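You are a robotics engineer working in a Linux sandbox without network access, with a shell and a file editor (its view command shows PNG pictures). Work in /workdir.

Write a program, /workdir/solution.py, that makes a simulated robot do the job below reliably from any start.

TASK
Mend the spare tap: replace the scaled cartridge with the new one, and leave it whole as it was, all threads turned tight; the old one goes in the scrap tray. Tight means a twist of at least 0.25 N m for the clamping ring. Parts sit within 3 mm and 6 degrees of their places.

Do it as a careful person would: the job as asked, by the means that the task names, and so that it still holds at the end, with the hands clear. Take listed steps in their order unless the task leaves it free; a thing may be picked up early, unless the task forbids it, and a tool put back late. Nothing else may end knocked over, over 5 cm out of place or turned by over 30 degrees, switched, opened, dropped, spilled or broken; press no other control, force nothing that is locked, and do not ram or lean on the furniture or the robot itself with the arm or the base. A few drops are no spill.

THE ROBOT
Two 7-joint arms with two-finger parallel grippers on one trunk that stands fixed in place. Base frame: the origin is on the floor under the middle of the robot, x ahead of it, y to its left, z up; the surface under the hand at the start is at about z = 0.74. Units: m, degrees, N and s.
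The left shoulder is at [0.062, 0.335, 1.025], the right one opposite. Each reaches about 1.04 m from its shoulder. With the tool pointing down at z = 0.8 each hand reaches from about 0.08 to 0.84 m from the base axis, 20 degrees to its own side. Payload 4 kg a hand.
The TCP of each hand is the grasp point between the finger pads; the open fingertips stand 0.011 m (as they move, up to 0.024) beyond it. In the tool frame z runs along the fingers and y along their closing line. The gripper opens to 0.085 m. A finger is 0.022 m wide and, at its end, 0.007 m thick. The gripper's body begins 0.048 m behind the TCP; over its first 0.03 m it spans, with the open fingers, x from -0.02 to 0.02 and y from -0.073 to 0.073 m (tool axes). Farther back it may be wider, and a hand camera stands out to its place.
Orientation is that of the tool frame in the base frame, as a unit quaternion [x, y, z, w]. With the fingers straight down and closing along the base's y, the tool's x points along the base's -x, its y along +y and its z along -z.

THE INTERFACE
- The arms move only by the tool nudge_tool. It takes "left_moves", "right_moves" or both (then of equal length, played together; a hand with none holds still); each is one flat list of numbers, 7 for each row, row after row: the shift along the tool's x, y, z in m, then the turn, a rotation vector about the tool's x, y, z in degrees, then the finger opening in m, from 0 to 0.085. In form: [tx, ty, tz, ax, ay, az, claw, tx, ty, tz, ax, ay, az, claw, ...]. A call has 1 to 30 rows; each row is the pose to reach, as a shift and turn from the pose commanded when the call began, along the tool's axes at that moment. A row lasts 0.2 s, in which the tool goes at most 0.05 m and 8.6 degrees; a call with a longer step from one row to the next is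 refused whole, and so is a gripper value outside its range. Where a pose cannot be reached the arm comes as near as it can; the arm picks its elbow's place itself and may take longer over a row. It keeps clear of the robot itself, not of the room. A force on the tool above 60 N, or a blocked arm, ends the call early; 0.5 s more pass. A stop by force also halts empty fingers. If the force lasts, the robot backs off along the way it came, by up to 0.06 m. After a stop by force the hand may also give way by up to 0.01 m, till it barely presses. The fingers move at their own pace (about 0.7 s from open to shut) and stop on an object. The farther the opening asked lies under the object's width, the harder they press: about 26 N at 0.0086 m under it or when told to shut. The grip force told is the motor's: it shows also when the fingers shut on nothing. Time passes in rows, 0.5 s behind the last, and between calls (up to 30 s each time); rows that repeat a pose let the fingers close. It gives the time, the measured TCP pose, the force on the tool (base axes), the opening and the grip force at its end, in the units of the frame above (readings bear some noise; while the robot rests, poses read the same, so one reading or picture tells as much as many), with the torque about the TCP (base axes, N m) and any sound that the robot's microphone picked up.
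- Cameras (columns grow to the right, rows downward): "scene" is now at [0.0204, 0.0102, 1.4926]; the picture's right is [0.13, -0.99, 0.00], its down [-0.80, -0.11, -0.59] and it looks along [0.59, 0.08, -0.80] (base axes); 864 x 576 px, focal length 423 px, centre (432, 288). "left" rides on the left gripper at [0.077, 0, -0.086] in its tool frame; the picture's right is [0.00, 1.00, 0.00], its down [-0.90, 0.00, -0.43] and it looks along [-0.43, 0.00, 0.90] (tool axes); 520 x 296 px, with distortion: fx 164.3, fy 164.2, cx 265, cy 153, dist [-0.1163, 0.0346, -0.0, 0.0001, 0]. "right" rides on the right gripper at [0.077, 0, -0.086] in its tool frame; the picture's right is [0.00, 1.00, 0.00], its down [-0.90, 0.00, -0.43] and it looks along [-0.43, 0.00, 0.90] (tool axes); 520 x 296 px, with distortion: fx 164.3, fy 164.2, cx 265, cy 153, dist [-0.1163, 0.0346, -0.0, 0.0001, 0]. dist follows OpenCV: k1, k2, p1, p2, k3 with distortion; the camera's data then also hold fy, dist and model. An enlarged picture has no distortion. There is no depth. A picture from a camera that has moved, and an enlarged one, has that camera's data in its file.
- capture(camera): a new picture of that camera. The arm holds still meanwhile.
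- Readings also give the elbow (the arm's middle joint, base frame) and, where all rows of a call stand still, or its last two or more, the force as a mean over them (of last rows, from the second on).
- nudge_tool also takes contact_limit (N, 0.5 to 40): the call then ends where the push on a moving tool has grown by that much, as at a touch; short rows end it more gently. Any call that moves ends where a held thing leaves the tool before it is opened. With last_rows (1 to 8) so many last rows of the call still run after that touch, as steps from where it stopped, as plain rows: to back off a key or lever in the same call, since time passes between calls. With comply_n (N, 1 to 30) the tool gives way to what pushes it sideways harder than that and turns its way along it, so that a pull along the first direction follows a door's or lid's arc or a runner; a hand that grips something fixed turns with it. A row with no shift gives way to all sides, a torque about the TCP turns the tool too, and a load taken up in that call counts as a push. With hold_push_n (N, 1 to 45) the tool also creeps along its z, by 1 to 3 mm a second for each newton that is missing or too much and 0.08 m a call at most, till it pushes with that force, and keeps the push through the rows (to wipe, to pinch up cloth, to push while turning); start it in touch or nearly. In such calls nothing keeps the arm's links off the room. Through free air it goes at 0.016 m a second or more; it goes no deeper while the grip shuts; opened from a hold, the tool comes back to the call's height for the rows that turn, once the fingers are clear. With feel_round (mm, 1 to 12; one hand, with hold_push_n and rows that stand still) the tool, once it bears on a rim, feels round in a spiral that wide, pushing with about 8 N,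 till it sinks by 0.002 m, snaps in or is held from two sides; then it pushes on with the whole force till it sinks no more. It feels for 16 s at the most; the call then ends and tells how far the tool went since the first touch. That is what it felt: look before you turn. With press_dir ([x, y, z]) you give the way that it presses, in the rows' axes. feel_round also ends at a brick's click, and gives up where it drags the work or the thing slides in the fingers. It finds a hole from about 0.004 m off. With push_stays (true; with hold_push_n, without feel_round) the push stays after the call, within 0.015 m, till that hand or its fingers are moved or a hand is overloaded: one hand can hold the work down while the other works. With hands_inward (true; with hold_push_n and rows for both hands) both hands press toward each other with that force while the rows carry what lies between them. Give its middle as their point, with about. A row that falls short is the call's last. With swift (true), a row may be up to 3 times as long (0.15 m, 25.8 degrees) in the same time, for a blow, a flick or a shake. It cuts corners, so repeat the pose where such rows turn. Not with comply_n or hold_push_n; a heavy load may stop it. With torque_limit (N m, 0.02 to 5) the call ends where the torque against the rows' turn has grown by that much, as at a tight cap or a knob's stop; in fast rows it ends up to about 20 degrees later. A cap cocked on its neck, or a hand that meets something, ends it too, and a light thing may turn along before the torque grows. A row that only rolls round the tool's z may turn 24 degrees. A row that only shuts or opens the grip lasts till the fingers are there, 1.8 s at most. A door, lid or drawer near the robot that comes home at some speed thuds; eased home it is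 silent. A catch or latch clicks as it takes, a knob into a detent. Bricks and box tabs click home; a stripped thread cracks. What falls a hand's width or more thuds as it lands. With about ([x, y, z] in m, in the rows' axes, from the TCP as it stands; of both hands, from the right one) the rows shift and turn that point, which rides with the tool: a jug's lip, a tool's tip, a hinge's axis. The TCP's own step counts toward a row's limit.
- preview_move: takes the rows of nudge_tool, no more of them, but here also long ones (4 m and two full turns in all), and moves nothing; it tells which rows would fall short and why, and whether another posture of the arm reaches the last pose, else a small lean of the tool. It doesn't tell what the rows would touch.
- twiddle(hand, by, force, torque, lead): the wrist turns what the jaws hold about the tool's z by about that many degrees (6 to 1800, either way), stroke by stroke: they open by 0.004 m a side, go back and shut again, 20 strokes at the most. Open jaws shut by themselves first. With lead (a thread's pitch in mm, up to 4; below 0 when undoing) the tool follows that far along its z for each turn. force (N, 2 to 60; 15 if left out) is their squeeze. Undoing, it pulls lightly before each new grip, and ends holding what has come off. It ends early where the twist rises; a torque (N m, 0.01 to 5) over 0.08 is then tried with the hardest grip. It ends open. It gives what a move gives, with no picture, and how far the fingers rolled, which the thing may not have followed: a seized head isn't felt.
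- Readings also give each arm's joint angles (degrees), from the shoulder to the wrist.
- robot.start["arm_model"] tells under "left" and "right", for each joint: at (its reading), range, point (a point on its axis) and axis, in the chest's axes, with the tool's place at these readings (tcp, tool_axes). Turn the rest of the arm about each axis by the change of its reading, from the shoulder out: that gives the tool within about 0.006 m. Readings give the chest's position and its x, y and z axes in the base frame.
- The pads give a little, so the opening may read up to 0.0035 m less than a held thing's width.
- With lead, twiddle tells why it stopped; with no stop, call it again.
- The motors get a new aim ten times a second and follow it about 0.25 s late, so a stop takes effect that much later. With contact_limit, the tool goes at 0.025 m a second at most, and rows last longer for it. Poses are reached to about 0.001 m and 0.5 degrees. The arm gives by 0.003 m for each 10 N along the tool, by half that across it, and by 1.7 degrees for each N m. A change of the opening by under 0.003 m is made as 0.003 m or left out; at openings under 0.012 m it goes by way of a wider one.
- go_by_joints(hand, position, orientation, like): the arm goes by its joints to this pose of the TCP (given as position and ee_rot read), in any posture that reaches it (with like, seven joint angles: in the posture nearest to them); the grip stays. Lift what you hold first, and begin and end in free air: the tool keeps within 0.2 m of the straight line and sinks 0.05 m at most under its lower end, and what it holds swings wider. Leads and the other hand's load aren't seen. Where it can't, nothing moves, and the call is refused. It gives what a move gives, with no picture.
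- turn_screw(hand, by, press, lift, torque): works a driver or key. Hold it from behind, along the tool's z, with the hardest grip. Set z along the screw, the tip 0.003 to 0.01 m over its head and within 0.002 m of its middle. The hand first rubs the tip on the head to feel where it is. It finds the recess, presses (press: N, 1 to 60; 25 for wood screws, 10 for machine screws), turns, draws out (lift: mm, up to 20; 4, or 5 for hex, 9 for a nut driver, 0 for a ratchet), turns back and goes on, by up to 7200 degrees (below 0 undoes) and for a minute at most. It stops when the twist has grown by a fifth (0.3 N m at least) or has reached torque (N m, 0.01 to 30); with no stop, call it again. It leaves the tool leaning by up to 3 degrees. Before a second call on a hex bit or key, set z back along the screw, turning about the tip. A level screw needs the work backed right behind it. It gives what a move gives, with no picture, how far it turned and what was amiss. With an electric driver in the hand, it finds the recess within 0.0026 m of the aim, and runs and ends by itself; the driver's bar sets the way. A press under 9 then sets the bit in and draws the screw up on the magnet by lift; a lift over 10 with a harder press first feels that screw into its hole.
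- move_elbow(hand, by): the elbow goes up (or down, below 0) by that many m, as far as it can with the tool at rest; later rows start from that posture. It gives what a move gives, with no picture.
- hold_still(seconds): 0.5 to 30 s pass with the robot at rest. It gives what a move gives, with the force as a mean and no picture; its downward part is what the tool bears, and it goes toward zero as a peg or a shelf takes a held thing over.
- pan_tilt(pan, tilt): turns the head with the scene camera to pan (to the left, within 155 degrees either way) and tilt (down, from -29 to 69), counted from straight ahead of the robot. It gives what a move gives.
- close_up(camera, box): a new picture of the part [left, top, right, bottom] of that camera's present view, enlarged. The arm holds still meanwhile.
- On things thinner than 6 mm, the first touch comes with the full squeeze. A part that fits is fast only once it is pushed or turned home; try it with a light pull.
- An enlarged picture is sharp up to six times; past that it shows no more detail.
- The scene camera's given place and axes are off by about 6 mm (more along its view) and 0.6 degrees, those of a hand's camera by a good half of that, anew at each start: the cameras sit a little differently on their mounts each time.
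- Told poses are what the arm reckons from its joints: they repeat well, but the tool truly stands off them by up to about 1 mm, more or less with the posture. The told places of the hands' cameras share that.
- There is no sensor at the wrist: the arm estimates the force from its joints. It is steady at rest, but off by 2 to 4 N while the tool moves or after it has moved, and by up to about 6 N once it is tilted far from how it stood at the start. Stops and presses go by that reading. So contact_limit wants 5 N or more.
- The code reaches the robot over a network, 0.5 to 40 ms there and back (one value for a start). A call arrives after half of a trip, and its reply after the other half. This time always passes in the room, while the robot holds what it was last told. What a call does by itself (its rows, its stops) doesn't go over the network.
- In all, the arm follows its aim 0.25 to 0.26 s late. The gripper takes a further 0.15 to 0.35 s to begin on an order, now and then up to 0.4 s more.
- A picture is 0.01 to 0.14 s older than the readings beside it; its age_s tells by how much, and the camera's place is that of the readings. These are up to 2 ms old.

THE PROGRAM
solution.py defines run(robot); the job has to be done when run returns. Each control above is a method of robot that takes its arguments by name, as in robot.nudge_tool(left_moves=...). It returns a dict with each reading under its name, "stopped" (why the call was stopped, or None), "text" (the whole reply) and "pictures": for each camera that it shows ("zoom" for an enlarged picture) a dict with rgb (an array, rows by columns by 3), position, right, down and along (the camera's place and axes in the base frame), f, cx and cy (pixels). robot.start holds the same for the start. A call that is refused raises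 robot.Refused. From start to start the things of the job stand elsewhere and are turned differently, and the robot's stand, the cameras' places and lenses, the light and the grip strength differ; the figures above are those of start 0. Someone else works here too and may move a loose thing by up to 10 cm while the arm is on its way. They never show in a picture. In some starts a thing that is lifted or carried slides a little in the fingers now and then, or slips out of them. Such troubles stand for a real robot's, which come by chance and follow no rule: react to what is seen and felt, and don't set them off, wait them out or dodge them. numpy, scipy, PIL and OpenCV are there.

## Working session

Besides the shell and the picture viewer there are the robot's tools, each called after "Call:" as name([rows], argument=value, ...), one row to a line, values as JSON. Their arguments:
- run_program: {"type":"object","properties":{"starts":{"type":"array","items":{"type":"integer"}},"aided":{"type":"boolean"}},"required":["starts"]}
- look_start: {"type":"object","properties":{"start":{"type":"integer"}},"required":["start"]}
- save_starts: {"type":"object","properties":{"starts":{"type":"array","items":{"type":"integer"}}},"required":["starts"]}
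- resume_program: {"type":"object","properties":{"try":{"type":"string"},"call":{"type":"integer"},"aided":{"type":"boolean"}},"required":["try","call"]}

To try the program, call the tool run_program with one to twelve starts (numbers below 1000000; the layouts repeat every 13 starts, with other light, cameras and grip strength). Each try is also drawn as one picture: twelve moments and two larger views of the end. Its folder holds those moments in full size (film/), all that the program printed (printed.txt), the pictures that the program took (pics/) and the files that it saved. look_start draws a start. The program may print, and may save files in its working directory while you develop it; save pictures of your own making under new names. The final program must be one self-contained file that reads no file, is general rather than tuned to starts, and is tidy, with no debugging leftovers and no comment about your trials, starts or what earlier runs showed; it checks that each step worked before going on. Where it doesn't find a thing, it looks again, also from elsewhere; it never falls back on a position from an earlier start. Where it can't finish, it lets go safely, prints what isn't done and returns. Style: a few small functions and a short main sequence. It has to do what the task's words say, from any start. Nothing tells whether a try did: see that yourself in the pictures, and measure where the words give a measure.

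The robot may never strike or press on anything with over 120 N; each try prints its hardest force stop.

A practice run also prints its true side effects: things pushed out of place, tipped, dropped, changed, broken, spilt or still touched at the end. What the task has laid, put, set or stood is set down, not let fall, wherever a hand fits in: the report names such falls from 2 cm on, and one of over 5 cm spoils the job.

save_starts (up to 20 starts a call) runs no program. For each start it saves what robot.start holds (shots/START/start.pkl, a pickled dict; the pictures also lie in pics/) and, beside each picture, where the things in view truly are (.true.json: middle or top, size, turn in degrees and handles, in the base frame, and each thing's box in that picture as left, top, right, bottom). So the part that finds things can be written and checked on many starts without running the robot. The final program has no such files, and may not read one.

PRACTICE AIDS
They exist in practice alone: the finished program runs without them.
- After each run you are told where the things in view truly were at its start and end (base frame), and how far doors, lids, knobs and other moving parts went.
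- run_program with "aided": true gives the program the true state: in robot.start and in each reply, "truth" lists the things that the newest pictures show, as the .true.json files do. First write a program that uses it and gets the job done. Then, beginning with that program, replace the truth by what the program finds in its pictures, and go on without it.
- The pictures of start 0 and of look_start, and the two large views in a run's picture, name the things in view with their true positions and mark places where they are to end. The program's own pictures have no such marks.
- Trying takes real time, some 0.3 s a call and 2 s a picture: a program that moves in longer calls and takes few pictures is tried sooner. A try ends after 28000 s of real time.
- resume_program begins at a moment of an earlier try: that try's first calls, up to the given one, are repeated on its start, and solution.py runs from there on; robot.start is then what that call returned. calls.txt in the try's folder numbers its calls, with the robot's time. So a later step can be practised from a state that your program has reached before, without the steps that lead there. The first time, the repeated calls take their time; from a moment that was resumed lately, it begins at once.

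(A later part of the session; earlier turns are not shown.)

```bash
cd /workdir && cat src/c_things.py src/d_arm.py src/e_job.py
```

```text
# ------------------------------------------------------------------ the things of the job

UPRIGHT, ON_SIDE, UPSIDE_DOWN = np.eye(4), pose(tilt=(0, -90, 0)), pose(tilt=(0, 180, 0))
SLANTS = [pose(tilt=(0, -angle, 0)) for angle in (28, 48, 68, 112, 132, 152)]


class Thing:
    """faces: in how many directions it looks the same; paint: points at which its colour shows;
    rests: how it can lie on a floor; leans: how it can lie propped up on something."""
    rests, leans = [UPRIGHT], []

    def __init__(self, name, solids, colour="plain", faces=2):
        self.name, self.solids, self.colour, self.faces = name, solids, colour, faces
        self.skin = self.paint = skin(solids)
        self.middle = (self.skin.min(0) + self.skin.max(0)) / 2
        self.pose, self.lost = None, True

    def place(self):
        return apply(self.pose, self.middle)

    def foot(self, m):
        """The height of its lowest point in that pose."""
        return apply(m, self.skin)[:, 2].min()

    def rested(self, m, floor):
        return up(floor - self.foot(m)) @ m

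    def attitudes(self, tilt):
        """Its poses on a floor with that tilt, turned every way, with its middle over the origin."""
        period = 360 / self.faces if abs(tilt[2, 2]) > 0.99 and self.faces > 2 else 360
        return [self.rested(pose(heading=heading) @ tilt @ pose(-self.middle), 0)
                for heading in np.arange(0, period, 12 if period == 360 else 30)]

    def tipped(self, m, angle):
        """The pose tipped to every side, as if one edge were propped up."""
        ways = np.linspace(0, 2 * np.pi, max(6, angle // 3), endpoint=False)
        tips = [np.array([0, 0, 0, np.cos(way), np.sin(way), 0]) * angle for way in ways]
        return [self.rested(changed(m, tip, pose(apply(m, self.middle))), self.foot(m)) for tip in tips]


class Part(Thing):
    """A part of the tap. seat: its foot's height in the tap; entry: how far above that it has to be lined up;
    tips: the height of the fingertips that hold it from above;
    pinches: where it can be held, the usual place first, as (frame, length along that frame's z, width, faces)."""

    def __init__(self, name, solids, colour, paint, seat, entry, tips, pinches, faces=12,
                 rests=(UPRIGHT, ON_SIDE, UPSIDE_DOWN), leans=SLANTS):
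        super().__init__(name, solids, colour, faces)
        self.paint = lathe((paint[0], paint[1]), (paint[0], paint[1] + 1)).corners
        self.seat, self.entry, self.tips, self.pinches, self.width = seat, entry, tips, pinches, pinches[0][2]
        self.rests, self.leans = rests, leans
        self.stands = [np.array([self.rested(tilt @ pose(heading=spin), 0) for spin in range(0, 360, 15 if tilt is ON_SIDE else 360)])
                       for tilt in rests]


def cartridge(name, colour):
    solids = [lathe((17.5, 0), (17.5, 36)), lathe((12.5, 50), smooth=((12.5, 36), (11.5, 51))),
              box((-4.4, 4.4), (-4.4, 4.4), (51, 71)), box((17, 20.3), (-2.3, 2.3), (28, 36))]
    pinches = [(up(0.053), 0.018, 0.009, 24), (up(0.037), 0.013, 0.025, 24), (up(0), 0.036, 0.035, 24)]
    return Part(name, solids, colour, paint=(9, 42), seat=0.092, entry=0.036, tips=0.0525, pinches=pinches,
                faces=4, rests=(UPRIGHT, ON_SIDE), leans=SLANTS[:-1])


def lever():
    root = pose((0.02, 0, 0.0187), tilt=(0, 87, 0))
    solids = [lathe((21.7, 0), (7.5, 0), (18.7, 25.2), smooth=((21.7, 20.5), (9, 25.8))),
              *moved(root, [box((-2.25, 2.25), (-7, 7), (0, 65))])]
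    leans = [pose(tilt=(0, pitch, 0)) @ pose(tilt=(roll, 0, 0))
             for roll in range(0, 360, 45) for pitch in (-22, 0, 25) if pitch or roll % 90]
    return Part("lever", solids, "plain", paint=(14, 15), seat=0.144, entry=0.019, tips=0.0015,
                pinches=[(up(0), 0.0205, 0.044, 24), (root, 0.065, 0.014, 2)], faces=2,
                rests=(UPRIGHT, pose(tilt=(90, 8, 8)), pose(tilt=(-90, 8, -8)), UPSIDE_DOWN), leans=leans)


def shroud():
    solids = [lathe((26.5, 0), (26.5, 19), (13.2, 27), (24.5, 0), hollow=lathe((25, -1), (25, 18), (13.7, 27.5)))]
    return Part("shroud", solids, "plain", paint=(19, 20), seat=0.116, entry=0.017, tips=0.0015,
                pinches=[(up(0), 0.019, 0.053, 24)])


def ring():
    solids = [lathe((23.2, 0), (23.2, 15), (13, 15), (20.8, 0), hollow=lathe((21.3, -1), (21.3, 9), (13.5, 15.5)))]
    return Part("clamping ring", solids, "brass", paint=(16.5, 12), seat=0.118, entry=0.012, tips=0.0015,
                pinches=[(up(0), 0.015, 0.0475, 24)])


def tap():
    spout = moved(pose((0, 0, 0.062), tilt=(0, 79, 0)), [lathe(smooth=((10.5, 20), (10.5, 128)), sides=24)])
    return Thing("tap", [box((-64.7, 105), (-61.7, 61.7), (0, 27)), lathe((26.5, 27), (26.5, 116.5)),
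                         lathe((20.4, 116.5), (20.4, 128), (18.6, 128)), *spout], faces=1)


def tray():
    floor, whole = box((-46, 46), (-56, 56), (1, 4)), lathe((13, 0), (13, 24), (10.5, 24), sides=24, stretch=(37, 47))
    thing = Thing("scrap tray", [floor, whole])
    thing.skin = thing.skin[(abs(thing.skin[:, :2]) > (0.045, 0.055)).any(1) | (thing.skin[:, 2] < 0.005)]
    return thing


def board():
    return Thing("board", [box((-265, 265), (-135, 135), (0, 8))], "red")


def leaflet():
    """The room that is left for the leaflet behind the board, in the board's frame."""
    return Thing("leaflet", moved(pose((0, 0.155, 0), tilt=(-12, 0, 0)), [box((-350, 350), (0, 1), (0, 275))]))


# ------------------------------------------------------------------ an arm

WIDE, UPPER_ARM, FOREARM, WRIST = 0.085, 0.421, 0.315, 0.31


def fingertips(opening):
    """How far the fingertips stand beyond the TCP."""
    return np.interp(opening, [0.025, 0.045, 0.053, 0.07, WIDE], [0.0238, 0.022, 0.0208, 0.017, 0.011])


@functools.cache
def hand_shape(opening):
    """The hand's solids in the tool frame, the wrist and camera last, and points all over them."""
    half, tip = opening * 500, fingertips(opening) * 1000
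    solids = [box((-wide, wide), (side * half, side * (half + thick)), (start, end))
              for side in (-1, 1)
              for wide, thick, start, end in ((11, 7, tip - 38, tip), (11, 14, tip - 38, tip - 16), (14, 31, -48, tip - 38))]
    solids += [box((-20, 20), (-half - 31, half + 31), (-78, -48)), lathe((45, -78), (55, -160), (55, -360), sides=24),
               box((30, 102), (-62, 62), (-125, -80))]
    return solids, skin(solids)


def open_pads():
    """The plates and rubber pads of the wide open fingers, in the tool frame."""
    profile = [(-11, -25), (11, -25), (11, 8.5), (7.4, 12.1), (-7.4, 12.1), (-11, 8.5)]
    edges = [(k + i, k + (i + 1) % 6) for k in (0, 6) for i in range(6)] + [(0, 6), (1, 7)]
    return [Solid(np.array([(x, side * y, z) for y in faces for x, z in profile]) / 1000, edges)
            for side in (-1, 1) for faces in ((42.4, 43.8), (43.8, 48.7))]


class Arm:
    """One arm. Its heading is the direction in which its camera stands out."""

    def __init__(self, job, side):
        self.job, self.side, self.sign = job, side, 1 if side == "left" else -1
        self.shoulder = np.array([0.06, 0.33 * self.sign, 1.025])
        self.lens = job.reply["pictures"][side]
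        self.mount, self.mount_error = inv(self.pose) @ camera_pose(self.lens), np.eye(4)
        self.opening = WIDE
        self.part = self.hold = self.held_width = None

    def read(self, name):
        return self.job.reply[f"{self.side}_{name}"]

    @property
    def pose(self):
        return pose(self.read("position"), tilt=Rotation.from_quat(self.read("ee_rot")).as_rotvec(degrees=True))

    @property
    def wrist(self):
        """The last joint's angle, counted as a roll about the tool's z."""
        return self.read("joint angles")[6] * self.sign

    def bearing(self, place):
        return np.degrees(np.arctan2(*(place - self.shoulder)[1::-1]))

    def stretch(self, place):
        """From the shoulder to the wrist, with the hand pointing down at a place."""
        return place + (0, 0, WRIST) - self.shoulder

    def over(self, place, heading=None):
        """The hand pointing down at a place, by default with the wrist at ease."""
        return pose(place, self.bearing(place) - 60 * self.sign if heading is None else heading) @ FLIP

    def wrist_angles(self, m):
        """The last three joints' angles at a pose with the elbow up, or None out of reach."""
        x, y, z = reach = apply(m, np.array([0, 0, -WRIST])) - self.shoulder
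        length = norm(reach)
        if not 0.25 < length < 0.728 or y * self.sign < -0.53:
            return None
        slope = np.arccos(z / length) + np.arccos((FOREARM ** 2 + length ** 2 - UPPER_ARM ** 2) / (2 * FOREARM * length))
        forearm = Rotation.from_euler("ZY", [np.arctan2(y, x), slope])
        swing, bend, twist = (forearm.inv() * Rotation.from_matrix(m[:3, :3])).as_euler("ZYZ", degrees=True)
        return swing, bend, wrap(twist + 180)

    def strain(self, m):
        """How far from ease the wrist is at a pose; infinite if it should not go there."""
        swing, bend, twist = self.wrist_angles(m) or (0, 0, 0)
        return abs(twist - 60 * self.sign) + abs(swing) if abs(swing) < 100 and 25 < bend < 114 and abs(twist) < 150 else np.inf

    def raise_elbow(self):
        """Long turns of the hand drag the elbow sideways; bring it back up."""
        across = np.cross((0, 0, 1), apply(self.pose, np.array([0, 0, -WRIST])) - self.shoulder)
        if abs((self.read("elbow") - self.shoulder) @ across) > 0.08 * norm(across):
            self.job.reply = self.job.robot.move_elbow(hand=self.side, by=0.3)
            log_move(self, self.pose, {"elbow": 1})  #dev
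            self.check_hold()

    def path(self, goal, step):
        """Poses from here to the goal, rolling the way that the wrist allows."""
        start = self.pose
        change = inv(start) @ goal
        turn = Rotation.from_matrix(change[:3, :3])
        roll = np.degrees(2 * np.arctan2(*turn.as_quat()[2:]))
        swing = (turn * Rotation.from_euler("z", -roll, degrees=True)).as_rotvec(degrees=True)
        angles = self.wrist_angles(goal)
        wanted = 0 if abs(wrap(roll)) < 20 else (angles[2] if angles else 0) - self.wrist
        roll = wanted + wrap(roll - wanted)
        count = 1 + int(max(norm(change[:3, 3]) / step, np.hypot(roll, norm(swing)) / 8))
        return [start @ pose(change[:3, 3] * s, roll * s, swing * s) for s in np.linspace(0, 1, count + 1)]

    def follow(self, poses, **options):
        """Go from the first pose through the others. Tells whether something stopped the arm."""
        for first in range(0, len(poses) - 1, 30):
            rows = [inv(poses[first]) @ m for m in poses[first + 1:first + 31]]
            moves = [float(v) for m in rows for v in
                     (*m[:3, 3], *Rotation.from_matrix(m[:3, :3]).as_rotvec(degrees=True), self.opening)]
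            self.job.reply = self.job.robot.nudge_tool(**{f"{self.side}_moves": moves}, **options)
            self.job.snapped |= "heard: snap" in self.job.reply["text"]
            log_move(self, poses[-1], options)  #dev
            self.check_hold()
            if self.job.reply["stopped"]:
                return True
        return False

    def check_hold(self):
        if self.part:
            part, self.part.pose = self.part, self.pose @ self.hold
            if self.read("width") < 0.004 or "left the tool" in (self.job.reply["stopped"] or ""):
                part.lost = True
                self.grip(self.held_width + 0.02)
                raise Mishap(f"the {part.name} slipped out of the hand")

    def move(self, goal, step=0.025, **options):
        return self.follow(self.path(goal, step), **options)

    def feel(self, goal, force=6):
        """Move slowly. Tells whether the hand touched something on the way."""
        return self.move(goal, 0.004, contact_limit=force)

    def line_up(self, goal):
        """Come down to the goal in steps, each of which makes up for the last one's error."""
        for height in (0.008, 0.003, 0):
            self.move(up(height) @ goal)

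    def roll(self, angle, step=22, **options):
        """Turn about the tool's z alone; clockwise, seen from above, when pointing down."""
        count = 1 + int(abs(angle) / step)
        return self.follow([pose(heading=a) for a in np.linspace(0, angle, count + 1)], **options)

    def stay(self, rows=1, **options):
        return self.follow([np.eye(4)] * (rows + 1), **options)

    def grip(self, opening):
        self.opening, self.part = min(round(opening, 3), WIDE), None
        self.stay()

    def let_go(self):
        """Open the fingers and lift them clear."""
        self.grip(self.read("width") + 0.02)
        self.move(self.pose @ up(-0.045))

    def look(self, points, margin=0.0):
        """An enlarged picture of these points and a level margin round them, once the arm has settled."""
        self.job.reply = self.job.robot.hold_still(seconds=0.5)
        self.check_hold()
        seen = apply(inv(self.pose @ self.mount), (points[:, None] + grid(*[(-margin, margin)] * 2)).reshape(-1, 3))
        rays = seen[:, :2] / np.maximum(seen[:, 2:], 0.03)
        squares = (rays ** 2).sum(1, keepdims=True).clip(0, 2)
        bend = 1 + self.lens["dist"][0] * squares + self.lens["dist"][1] * squares ** 2
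        at = rays * bend * self.lens["f"] + (self.lens["cx"], self.lens["cy"])
        picture = Picture(self.job.close_up(self.side, at, self.lens), self.mount_error)
        picture.hand = moved(self.pose, hand_shape(round(max(self.read("width"), 0), 3))[0][:-2])
        picture.holder = self.pose, self.read('width')  #dev
        return picture

    def learn_camera(self):
        """Learn how the hand's camera truly sits from how it sees the open fingers."""
        pads = open_pads()
        picture = self.look(apply(self.pose, np.concatenate([pad.corners for pad in pads])))
        match, m = fit([picture], pads, [self.pose @ up(z) for z in (-0.008, -0.004, 0, 0.004, 0.008)], 0.009, ON_MOUNT)
        log_pads(self, picture, pads, match, m)  #dev
        if match < 0.4:
            raise Mishap(f"the {self.side} hand's fingers were not seen")
        self.mount_error = self.mount_error @ inv(picture.camera) @ self.pose @ inv(m) @ picture.camera


# ------------------------------------------------------------------ what is known of the bench

class Job:
    def __init__(self, robot):
        self.robot, self.reply = robot, robot.start
        self.arms = [Arm(self, "left"), Arm(self, "right")]
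        self.arm = self.busy = None
        self.table, self.snapped = 0.74, False
        self.bench = self.first_view = None
        self.board, self.tap, self.tray, self.leaflet = board(), tap(), tray(), leaflet()
        self.lever, self.shroud, self.ring = lever(), shroud(), ring()
        self.old, self.new = cartridge("scaled cartridge", "plain"), cartridge("new cartridge", "blue")
        self.parts = [self.lever, self.shroud, self.ring, self.old, self.new]
        self.things = [self.board, self.tap, self.tray, self.leaflet, *self.parts]
        self.fitted = {part: up(part.seat) for part in (self.old, self.ring, self.shroud, self.lever)}

    def close_up(self, camera, pixels, whole):
        size = np.array(whole["rgb"].shape[1::-1])
        low = np.clip(pixels.min(0) - 8, 0, size - 50)
        high = np.clip(pixels.max(0) + 8, low + 50, size)
        return self.robot.close_up(camera=camera, box=[int(v) for v in (*low, *high)])["pictures"]["zoom"]

    def shape(self, thing):
        """A thing's solids; the tap's include the parts fitted to it."""
        parts = self.fitted.items() if thing is self.tap else ()
        return thing.solids + [s for part, m in parts for s in moved(m, part.solids)]

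    def note(self, thing, m):
        thing.pose, thing.lost = m, False
        for part, seat in self.fitted.items() if thing is self.tap else ():
            part.pose, part.lost = m @ seat, False

    def others(self, thing):
        return [t for t in self.things if t is not thing and not t.lost]

    def obstacles(self, without, above):
        """Points on all other things, as far as they rise above a height."""
        points = np.concatenate([apply(t.pose, t.skin) for t in self.others(without)] + [np.full((1, 3), 9)])
        return cKDTree(points[points[:, 2] > above])

    def floor_under(self, places, without=None):
        """The height of the surface under each place."""
        heights = np.full(len(places), self.table)
        for thing in (self.board, self.tray, self.tap):
            if thing is not without and not thing.lost:
                deck, local = thing.solids[0].corners, apply(inv(thing.pose), places)
                heights[((local > deck.min(0)) & (local < deck.max(0)))[:, :2].all(1)] = thing.pose[2, 3] + deck[:, 2].max()
        return heights

    def floors(self, place, doubt, without=None):
        """The heights of the surfaces that may lie under a place."""
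        return sorted(set(self.floor_under(place + grid((-doubt, 0, doubt), (-doubt, 0, doubt)), without)))

    def in_tray(self, part):
        return (abs(apply(inv(self.tray.pose), part.place())) < (0.045, 0.055, 0.05)).all()

    def on_axis(self, part):
        """Whether the part is in or on top of the tap."""
        return gap(part.pose, self.tap.pose) < 0.02 and part.pose[2, 3] > self.tap.pose[2, 3] + 0.07


def clearance(obstacles, points):
    return min(obstacles.query(points, distance_upper_bound=0.05)[0].min(), 0.05)


def arc(job, arm, goal):
    """Poses from here to the goal, raised as far as the things in the way demand."""
    obstacles = job.obstacles(arm.part, job.table + 0.015)
    body = [hand_shape(round(max(opening, 0), 3))[1] for opening in (arm.read("width"), arm.opening)[:1 if arm.part else 2]]
    body = np.concatenate(body + ([apply(arm.hold, arm.part.skin)] if arm.part else []))
    line, needed = arm.path(goal, 0.025), []
    for m in line:
        points = apply(m, body)
        rise = max(0, job.table + 0.03 - points[:, 2].min())
        while clearance(obstacles, points + (0, 0, rise)) < 0.012:
            rise += 0.005
        needed.append(m[2, 3] + rise)
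    ridge = np.minimum(np.maximum.accumulate(needed), np.maximum.accumulate(needed[::-1])[::-1])
    ridge, poses = maximum_filter1d(ridge, 5), line[:1]
    for m, height in zip([line[0], *line, line[-1]], [ridge[0], *ridge, needed[-1]]):
        climb = height - poses[-1][2, 3]
        poses += [up(h - m[2, 3]) @ m for h in np.linspace(height - climb, height, 2 + int(abs(climb) / 0.025))[1:]]
    return poses


def travel(job, arm, goal):
    """Go to the goal, or as near above it as is clear. The other arm makes way first."""
    if job.busy not in (arm, None):
        rest(job, job.busy)
    job.busy, poses = arm, arc(job, arm, goal)
    inject(job, arm, poses)  #dev
    if arm.follow(poses):
        raise Mishap("the arm met something on its way")
    arm.raise_elbow()
    if norm(arm.pose[:3, 3] - poses[-1][:3, 3]) > 0.006:
        arm.move(poses[-1])
    if norm(arm.pose[:3, 3] - poses[-1][:3, 3]) > 0.015:
        raise Mishap("the arm did not get there")


def rest(job, arm):
    travel(job, arm, arm.over(arm.shoulder + (0.3, 0, 0.06)))
    job.busy = None
```

```bash
cd /workdir && cat src/f_find.py src/g_handle.py
```

```text
# ------------------------------------------------------------------ finding things

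SEEN, SURE = 0.33, 0.45


def judge(job, pictures, thing, guesses, radius, spread, grain=0.0015, frame=None):
    """(match, pose) of a thing in pictures; no match if the colour there is not the thing's."""
    others = [s for t in job.others(thing) if t not in (job.tray, job.board)
              and not (thing is job.tap and t in job.fitted) for s in moved(t.pose, t.solids)]
    for picture in pictures:
        picture.screens = picture.hand + others
    match, m = fit(pictures, job.shape(thing), guesses, radius, spread, grain, frame)
    points = apply(m, thing.paint)
    paint = np.concatenate([p.colour(thing.colour, points)[0, p.shows(points)[1]] for p in pictures])
    log_fit(job, pictures, thing, match, m, paint.mean() if len(paint) else -1, (guesses, radius, spread, grain, frame))  #dev
    return (match if paint.sum() >= 0.4 * len(paint) else 0), m


def look_at(job, arm, thing):
    """A picture of a thing; of the tap, its top and the block behind it."""
    if thing is job.tap:
        return arm.look(apply(thing.pose, np.array([(0, 0, 0.09), (0, 0, 0.17)])), 0.04)
    return arm.look(apply(thing.pose, thing.skin[::9]), 0.012)


def measure(job, pictures, thing, guesses, radius, grain=0.0015):
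    """(match, pose) of a thing, taken to rest as guessed unless the pictures tell otherwise."""
    match, m = judge(job, pictures, thing, guesses, radius, FLAT, grain)
    if thing in job.parts and match > SEEN / 2:
        better, n = judge(job, pictures, thing, [m, *thing.tipped(m, 10)], 0.0045, UNEVEN)
        if better > match + 0.08 and (abs(n[2, 3] - m[2, 3]) > 0.005 or abs(tilt_of(n) - tilt_of(m)) > 4):
            m = n
        match = max(match, better - 0.05)
    return match, m


def confirm(job, picture, thing, radius=0.012):
    """Measure a thing near where it is thought to be."""
    match, m = measure(job, [picture], thing, [thing.pose], radius)
    if match < SEEN:
        thing.lost = True
        raise Mishap(f"the {thing.name} is not where it was")
    job.note(thing, m)


def viewpoints(job, arm, place):
    """Up to three poses, as unlike as can be, from which the hand's camera sees a place."""
    obstacles, tap = job.obstacles(None, job.table + 0.1), [] if job.tap.lost else moved(job.tap.pose, job.tap.solids)
    height, options, chosen = job.table + 0.235, [], []
    for heading, slope in itertools.product(range(0, 360, 30), (-0.2, 0, 0.3, 0.6)):
        aside = slope * (height - arm.mount[2, 3] - place[2])
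        m = arm.over(np.array([*place[:2], height]), heading) @ pose((aside - arm.mount[0, 3], 0, 0))
        eye = (m @ arm.mount)[:3, 3]
        if arm.strain(m) < np.inf and clearance(obstacles, apply(m, hand_shape(WIDE)[1])) > 0.014:
            options.append((m, eye, 0.1 * hidden(tap, place + grid((-0.02, 0.02), (-0.02, 0.02)), eye).sum() + arm.strain(m) / 3000))
    for _ in range(3 if options else 0):
        chosen.append(min(options, key=lambda o: o[2] - min((norm(o[1] - eye) for _, eye, _ in chosen), default=-gap(pose(o[1]), pose(place)))))
    return [m for m, _, _ in chosen]


def views(job, place, reach, count=3):
    """Pictures of a place from several sides, by the hand in use if it gets there, with the known parts rubbed out."""
    arms = sorted(job.arms, key=lambda arm: (arm.strain(arm.over(place + (0, 0, 0.05))) == np.inf, arm is not (job.busy or job.arm)))
    for arm in arms:
        if poses := viewpoints(job, arm, place)[:count]:
            break
    arm.opening, pictures = arm.opening if arm.part else WIDE, []
    for m in poses:
        travel(job, arm, m)
        pictures.append(arm.look(place + [(0, 0, -0.02), (0, 0, 0.04)], reach))
    for picture, part in itertools.product(pictures, job.parts):
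        if not part.lost and not job.on_axis(part):
            picture.blank(apply(part.pose, part.skin))
    return pictures


def find(job, pictures, thing, cells):
    """(match, pose) of a thing within 3 cm of one of these places, however it lies."""
    patch, props = grid(*[np.linspace(-0.04, 0.04, 30)] * 2), job.obstacles(thing, job.table + 0.02)
    cells = [cell for cell in cells if any(p.colour(thing.colour, cell + patch).mean() > 0.01 for p in pictures)]
    spots = [pose((*cell[:2], floor)) for cell in cells for floor in job.floors(cell, 0.03, thing)]
    propped = [spot for spot in spots if props.query(spot[:3, 3])[0] < 0.055]
    groups = [[spot @ m for m in thing.attitudes(tilt) for spot in spots] for tilt in thing.rests]
    groups.append([spot @ m for tilt in thing.leans for m in thing.attitudes(tilt) for spot in propped])
    return best_of(measure(job, pictures, thing, guesses, 0.03, 0.003) for guesses in groups if guesses)


def find_on_tap(job, pictures, part):
    """(match, pose) of a part that has fallen onto the tap's top."""
    upright = [job.tap.pose @ up(part.seat + rise) for rise in np.arange(0.002, 0.04, 0.006)]
    tipped = [n for m in upright for angle in (15, 30, 55) for n in part.tipped(m, angle)]
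    return best_of([judge(job, pictures, part, upright, 0.006, UNEVEN), judge(job, pictures, part, tipped, 0.02, UNEVEN, 0.002)])


def overview(job):
    """An enlarged picture of the bench from the head's camera, with the hands out of the way."""
    if job.busy:
        rest(job, job.busy)
    return Picture(job.close_up("scene", *job.bench))


def slope_of(image):
    return norm(np.dstack([cv2.Sobel(image, -1, *d) for d in ((1, 0), (0, 1))]), axis=2)


def changes(job):
    """Places where the head's camera sees edges that were not there at first, though no part is known to be there."""
    first = job.first_view
    before, now = (np.log(cv2.GaussianBlur(p.rgb.astype(np.float32), (0, 0), 1.5) + 20) for p in (first, overview(job)))
    change = (np.minimum(slope_of(now), slope_of(now - before)) > 0.28).astype(np.float32)
    for part in job.parts:
        for m in [job.tap.pose @ up(part.seat)] + [part.pose] * (not part.lost):
            change[first.cover(apply(m, part.skin), 8)] = 0
    places = apply(job.board.pose, grid(np.arange(-0.42, 0.42, 0.004), np.arange(-0.33, 0.16, 0.004)))
    places[:, 2] = job.floor_under(places) + 0.015
    share = sample(cv2.GaussianBlur(change, (0, 0), 0.015 * first.scale(places)), first.pixels(places)[None])[0]
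    log_changes(job, before, now, change)  #dev
    while share.max() > 0.25:
        place = places[share.argmax()]
        log(f"CHANGE {place} {share.max():.2f}")  #dev
        share[norm(places - place, axis=1) < 0.04] = 0
        yield place


def suspects(job, thing):
    """Places where a lost thing may be, likeliest first; in the end the whole bench is looked over."""
    last = (job.board if thing.pose is None else thing).place()
    if thing in job.parts:
        yield from itertools.islice(changes(job), 4)
    yield np.array([*last[:2], job.table + 0.025])
    if thing in job.parts:
        yield apply(job.tap.pose, np.array([0, 0, 0.145]))
    tiles = apply(job.board.pose, grid(np.arange(-0.4, 0.41, 0.2), np.arange(-0.35, 0.06, 0.2)) + (0, 0, 0.025))
    for tile in sorted(tiles, key=lambda tile: norm(tile - last)):
        match, m = find(job, views(job, tile, 0.17, 1), thing, tile + grid(*[np.arange(-0.09, 0.1, 0.06)] * 2))
        if match > SEEN:
            yield apply(m, thing.middle)


def search(job, thing):
    """Look for a thing place by place. A doubtful find is taken only if no better one turns up."""
    match, m = 0, None
    for count, place in enumerate(suspects(job, thing)):
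        on_tap, pictures = place[2] > job.table + 0.12, views(job, place, 0.03 + norm(thing.middle - thing.skin, axis=1).max())
        found = find_on_tap(job, pictures, thing) if on_tap else find(job, pictures, thing, [place])
        log_find(job, pictures, thing, place, found)  #dev
        if found[0] > match:
            match, m = found[0], lug_forward(job, pictures, thing, found[1])
        if match > max(SURE - 0.03 * count, SEEN):
            return job.note(thing, m)
    raise Stuck(f"the {thing.name} was not found")


def lug_forward(job, pictures, thing, m):
    """The pose; for the new cartridge, standing, turned so that x points to its lug."""
    if thing is not job.new or tilt_of(m) > 20:
        return m
    _, m = judge(job, pictures, thing, [m @ pose(heading=h) for h in range(0, 90, 10)], 0.0015, FLAT)
    lug = grid((0.019, 0.0195), (-0.001, 0, 0.001)) + (0, 0, 0.036)
    m = max((m @ pose(heading=h) for h in range(0, 360, 90)),
            key=lambda n: sum(picture.colour(thing.colour, apply(n, lug)).mean() for picture in pictures))
    log_lug(job, pictures, thing, m, lug)  #dev
    return m


def biggest_patch(picture, colour, height):
    """Where the biggest patch of a colour lies on a level plane: its outline's points, or None."""
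    xs, ys = np.arange(0.2, 1.0, 0.003), np.arange(-0.7, 0.7, 0.003)
    mask = picture.colour(colour, (grid(xs, ys) + (0, 0, height)).reshape(len(xs), len(ys), 3)) > 0.5
    mask = cv2.morphologyEx(mask.astype(np.uint8), cv2.MORPH_OPEN, np.ones((3, 3)))
    mask = cv2.morphologyEx(mask, cv2.MORPH_CLOSE, np.ones((25, 25)))
    patches = cv2.findContours(mask, cv2.RETR_EXTERNAL, cv2.CHAIN_APPROX_NONE)[0]
    if patches:
        columns, rows = max(patches, key=cv2.contourArea)[:, 0].T
        return np.transpose([xs[rows], ys[columns]]).astype(np.float32)


def find_board(job):
    for pan in (None, 0, 25, -25):
        if pan is not None:
            job.reply = job.robot.pan_tilt(pan=pan, tilt=50)
        shot = job.robot.capture(camera="scene")["pictures"]["scene"]
        patch = biggest_patch(Picture(shot), "red", job.table + 0.008)
        if patch is not None:
            middle, sides, angle = cv2.minAreaRect(patch)
            if abs(max(sides) - 0.53) < 0.08:
                heading = (angle + 90 * (sides[1] > sides[0])) % 180 - 180
                for thing in (job.board, job.leaflet):
                    job.note(thing, pose((*middle, job.table), heading))
                return shot
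    raise Stuck("the work board was not found")


def survey(job):
    """Find the board, tap, tray and new cartridge roughly, with the head's camera."""
    for arm in job.arms:
        rest(job, arm)
        arm.learn_camera()
    shot = find_board(job)
    at = Picture(shot).pixels(apply(job.board.pose, grid((-0.36, 0.36), (-0.33, 0.3))))
    job.bench = np.transpose([at.real, at.imag]), shot
    job.first_view = picture = overview(job)
    for thing, turn in ((job.tap, 360), (job.tray, 180)):
        guesses = [job.board.pose @ pose((x, 0, 0.008), h) for x in (-0.13, 0.13) for h in range(0, turn, 15)]
        match, m = judge(job, [picture], thing, guesses, 0.13, FLAT, 0.004)
        if match > 0.2:
            job.note(thing, m)
            picture.blank(apply(m, thing.skin))
    patch = biggest_patch(picture, "blue", job.table + 0.025)
    if patch is not None:
        job.new.pose = pose((*patch.mean(0), job.table))
    for thing in (job.tap, job.tray):
        if thing.lost:
            search(job, thing)
    job.arm = min(job.arms, key=lambda arm: max(norm(arm.stretch(job.tap.pose[:3, 3] + (0, 0, 0.21))),
                                                norm(arm.stretch(job.tray.pose[:3, 3] + (0, 0, 0.08))) - 0.02))


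def measure_tap(job):
    """Find the tap exactly with the working hand's camera, and feel how high it is."""
    arm, tap = job.arm, job.tap
    rough = tap.pose

    def above(height):
        return arm.over(apply(tap.pose, np.array([0, 0, 0.17 + fingertips(0) + height])))

    if tap.lost:
        search(job, tap)
    arm.opening = 0.0
    travel(job, arm, above(0.035))
    confirm(job, look_at(job, arm, tap), tap, 0.04)
    arm.move(above(0.015))
    if not arm.feel(above(-0.015)):
        raise Mishap("the tap's top was not felt")
    rise = arm.pose[2, 3] - above(0)[2, 3]
    log(f"rise {rise:.4f} tcp z {arm.pose[2, 3]:.4f}")  #dev
    arm.let_go()
    job.table += rise
    job.note(tap, up(rise) @ tap.pose)
    if gap(tap.pose, rough) < 0.04:
        shift = pose(tap.pose[:3, 3] - rough[:3, 3])
        job.first_view.camera = shift @ job.first_view.camera
        for thing in (job.board, job.leaflet, job.tray, job.new):
            thing.pose = None if thing.pose is None else shift @ thing.pose


# ------------------------------------------------------------------ picking up and setting down

def top_grips(part):
    """Ways to hold a standing part from above: (the hand's pose in the part's frame, width, price)."""
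    return [(pose((0, 0, part.tips + fingertips(part.width)), heading) @ FLIP, part.width, 0)
            for heading in np.arange(0, 360, 360 / part.faces)]


def any_grips(part):
    """All ways to pinch the part as it lies, the hand pointing more or less down.
    Those are cheapest that hold well, lean little and let it be set down upright."""
    for frame, length, width, faces in part.pinches:
        line, fingers = np.linspace((0, 0, 0), (0, 0, length), 20), hand_shape(round(width + 0.002, 3))
        for turn, slope in itertools.product(np.arange(0, 360, 360 / faces), range(0, 360, 15)):
            way = pose(heading=turn) @ pose(tilt=(0, slope, 0))
            lean = 180 - tilt_of(part.pose @ frame @ way)
            if lean > 63 or abs((part.pose @ frame @ way)[2, 1]) > 0.5:
                continue
            for along, bite in itertools.product(np.arange(-0.003, length + 0.004, 0.006), (0.004, 0.009)):
                tips = up(along) @ way @ up(bite)
                x, _, z = apply(inv(tips), line).T
                held, grip = length * np.mean((abs(x) < 0.009) & (-0.03 < z) & (z < -0.003)), frame @ tips @ up(-fingertips(width))
                if held > 0.004 and apply(part.pose @ grip, fingers[1])[:, 2].min() > part.foot(part.pose) + 0.001 \
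                        and room(fingers[0], grip, part.skin) > -0.0005:
                    weak = 20000 * max(0, 0.012 - held) + 12000 * (0.009 - bite) + 2000 * norm((frame @ tips)[:3, 3] - part.paint.mean(0))
                    yield grip, width, weak + 4 * lean + landing(part, grip, width)[0]


def landing(part, grip, width):
    """(price, attitude) of the most nearly upright way in which a part can be set down from this grip."""
    for stands in part.stands:
        m = stands[(stands @ grip)[:, 2, 2].argmin()]
        lean = 180 - tilt_of(m @ grip)
        if lean < 63 and apply(m @ grip, hand_shape(round(width, 3))[1])[:, 2].min() > 0.0005:
            return 500 * round(tilt_of(m) / 90) + 2 * lean, m
    return np.inf, UPRIGHT


def way_out(hand):
    """Shifts that take a hand back along its fingers and then up."""
    return [pose((0, 0, rise) - back * hand[:3, 2]) for back, rise in ((0, 0), (0.015, 0), (0.03, 0), (0.045, 0), (0.045, 0.03), (0.045, 0.06))]


def crowding(obstacles, hand, width, opening):
    """How near the hand, open or shut, comes to other things on its way to a pose, as a price; infinite if it touches them."""
    solids, least = hand_shape(round(width, 3))[0][:6] + hand_shape(round(opening, 3))[0], 0.02
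    for shift in way_out(hand):
        least = min(least, room(solids, shift @ hand, obstacles))
        if least < 0.002:
            return np.inf
    return 8000 * (0.02 - least)


def best_grip(job, arms, part, grips, goal=None):
    """The handiest (arm, grip, width, opening) that brings the part out freely and, if given, to a goal; or None."""
    obstacles, best, choice = job.obstacles(part, part.foot(part.pose) + 0.004).data, np.inf, None
    beside = obstacles[np.min([s.distance(apply(inv(part.pose), obstacles)) for s in part.solids], 0) > 0.002]
    options = [(price + extra + 400 * (arm is not job.arm), arm, grip, width, width + play)
               for (grip, width, price), arm, (play, extra) in itertools.product(grips, arms, ((0.02, 0), (0.009, 80)))]
    for price, arm, grip, width, opening in sorted(options, key=lambda option: option[0]):
        hand = part.pose @ grip
        if price < best:
            price += sum(map(arm.strain, [hand, hand @ up(-0.045)] + ([] if goal is None else [goal @ grip]))) / 2
        if price < best:
            price += crowding(obstacles, hand, width, opening)
        if price < best and all(room(part.solids, shift @ part.pose, beside) > -0.002 for shift in way_out(hand)):
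            best, choice = price, (arm, grip, width, opening)
    return choice


def pick(job, part, arm, grip, width, opening):
    """Look once more from close by, then move in and close on the part."""
    thing = job.tap if part in job.fitted else part
    arm.opening = round(opening, 3)
    for _ in range(3):
        travel(job, arm, part.pose @ grip @ up(-0.04))
        before = part.pose
        confirm(job, look_at(job, arm, thing), thing)
        if gap(before, part.pose) < 0.006:
            break
    arm.move(part.pose @ grip @ up(-0.035))
    arm.feel(part.pose @ grip, 8)
    short = (inv(part.pose @ grip) @ arm.pose)[2, 3] < -0.004
    if not short:
        arm.grip(0)
    if short or abs(arm.read("width") - width) > 0.004:
        thing.lost = True
        arm.let_go()
        raise Mishap(f"the fingers missed the {part.name}")
    hold = inv(arm.pose) @ part.pose
    arm.part, arm.held_width = part, arm.read("width")
    arm.hold = pose((0, -(hold @ grip)[1, 3], 0)) @ hold


def free_spot(job, arm, attitude):
    """A pose for the held part on the table before the board, turned any way and clear of everything else."""
    part, obstacles, ranked = arm.part, job.obstacles(arm.part, job.table + 0.006), []
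    for spot in apply(job.board.pose, grid(np.arange(-0.27, 0.28, 0.03), (-0.2, -0.25))):
        for heading in range(0, 360, 30):
            m = part.rested(pose(spot, heading) @ attitude, job.table)
            price = job.arm.strain(job.arm.over(spot + (0, 0, 0.12))) + 1000 * (gap(m, job.tap.pose) + 0.3 * gap(m, part.pose))
            ranked.append((price + sum(arm.strain(up(rise) @ m @ inv(arm.hold)) for rise in (0, 0.04)) / 2, m))
    ranked = sorted((r for r in ranked if r[0] < np.inf), key=lambda r: r[0])
    for space, (_, m) in itertools.product((0.036, 0.015), ranked):
        if clearance(obstacles, apply(m, part.skin)) > space and \
                crowding(obstacles.data, m @ inv(arm.hold), arm.held_width, arm.held_width + 0.02) < 80:
            return m
    raise Stuck(f"there is no free place for the {part.name}")


def set_down(job, arm, goal):
    """Lower the held part till it stands, and let go."""
    part, hand = arm.part, goal @ inv(arm.hold)
    travel(job, arm, up(0.022) @ hand)
    for _ in range(2):
        if arm.pose[2, 3] > hand[2, 3] + 0.003:
            arm.feel(up(-0.008) @ hand)
    log(f"set down {part.name} high {arm.pose[2, 3] - hand[2, 3]:.4f}")  #dev
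    if gap(arm.pose, hand) > 0.006 or arm.pose[2, 3] > hand[2, 3] + 0.018:
        raise Mishap(f"the {part.name} did not get down to its place")
    part.pose = up(goal[2, 3] - part.pose[2, 3]) @ part.pose
    arm.let_go()


def park(job, arm):
    """Set the held part down on a free spot, as upright as the grip allows."""
    set_down(job, arm, free_spot(job, arm, landing(arm.part, inv(arm.hold), arm.held_width)[1]))


def fetch(job, part):
    """Bring a part that has fallen over or is hard to get at into the open, turning it toward upright."""
    choice = best_grip(job, job.arms, part, any_grips(part))
    if not choice:
        raise Stuck(f"no hand can get at the {part.name}")
    pick(job, part, *choice)
    arm = choice[0]
    if arm.feel(arm.pose @ up(-0.045), 10):
        arm.let_go()
    else:
        park(job, arm)
    rest(job, arm)
    part.lost = True


def lay_ready(job, part, goal=None, taker=None):
    """Bring the part to stand where a hand, by default the working one, can take it from above; gives that grip."""
    for _ in range(7):
        for arm in job.arms:
            if arm.part:
                park(job, arm)
        for thing in (job.tap, part):
            if thing.lost:
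                search(job, thing)
        if tilt_of(part.pose) < 8 and (choice := best_grip(job, [taker or job.arm], part, top_grips(part), goal)):
            return choice
        fetch(job, part)
    raise Stuck(f"the {part.name} could not be stood up")
```

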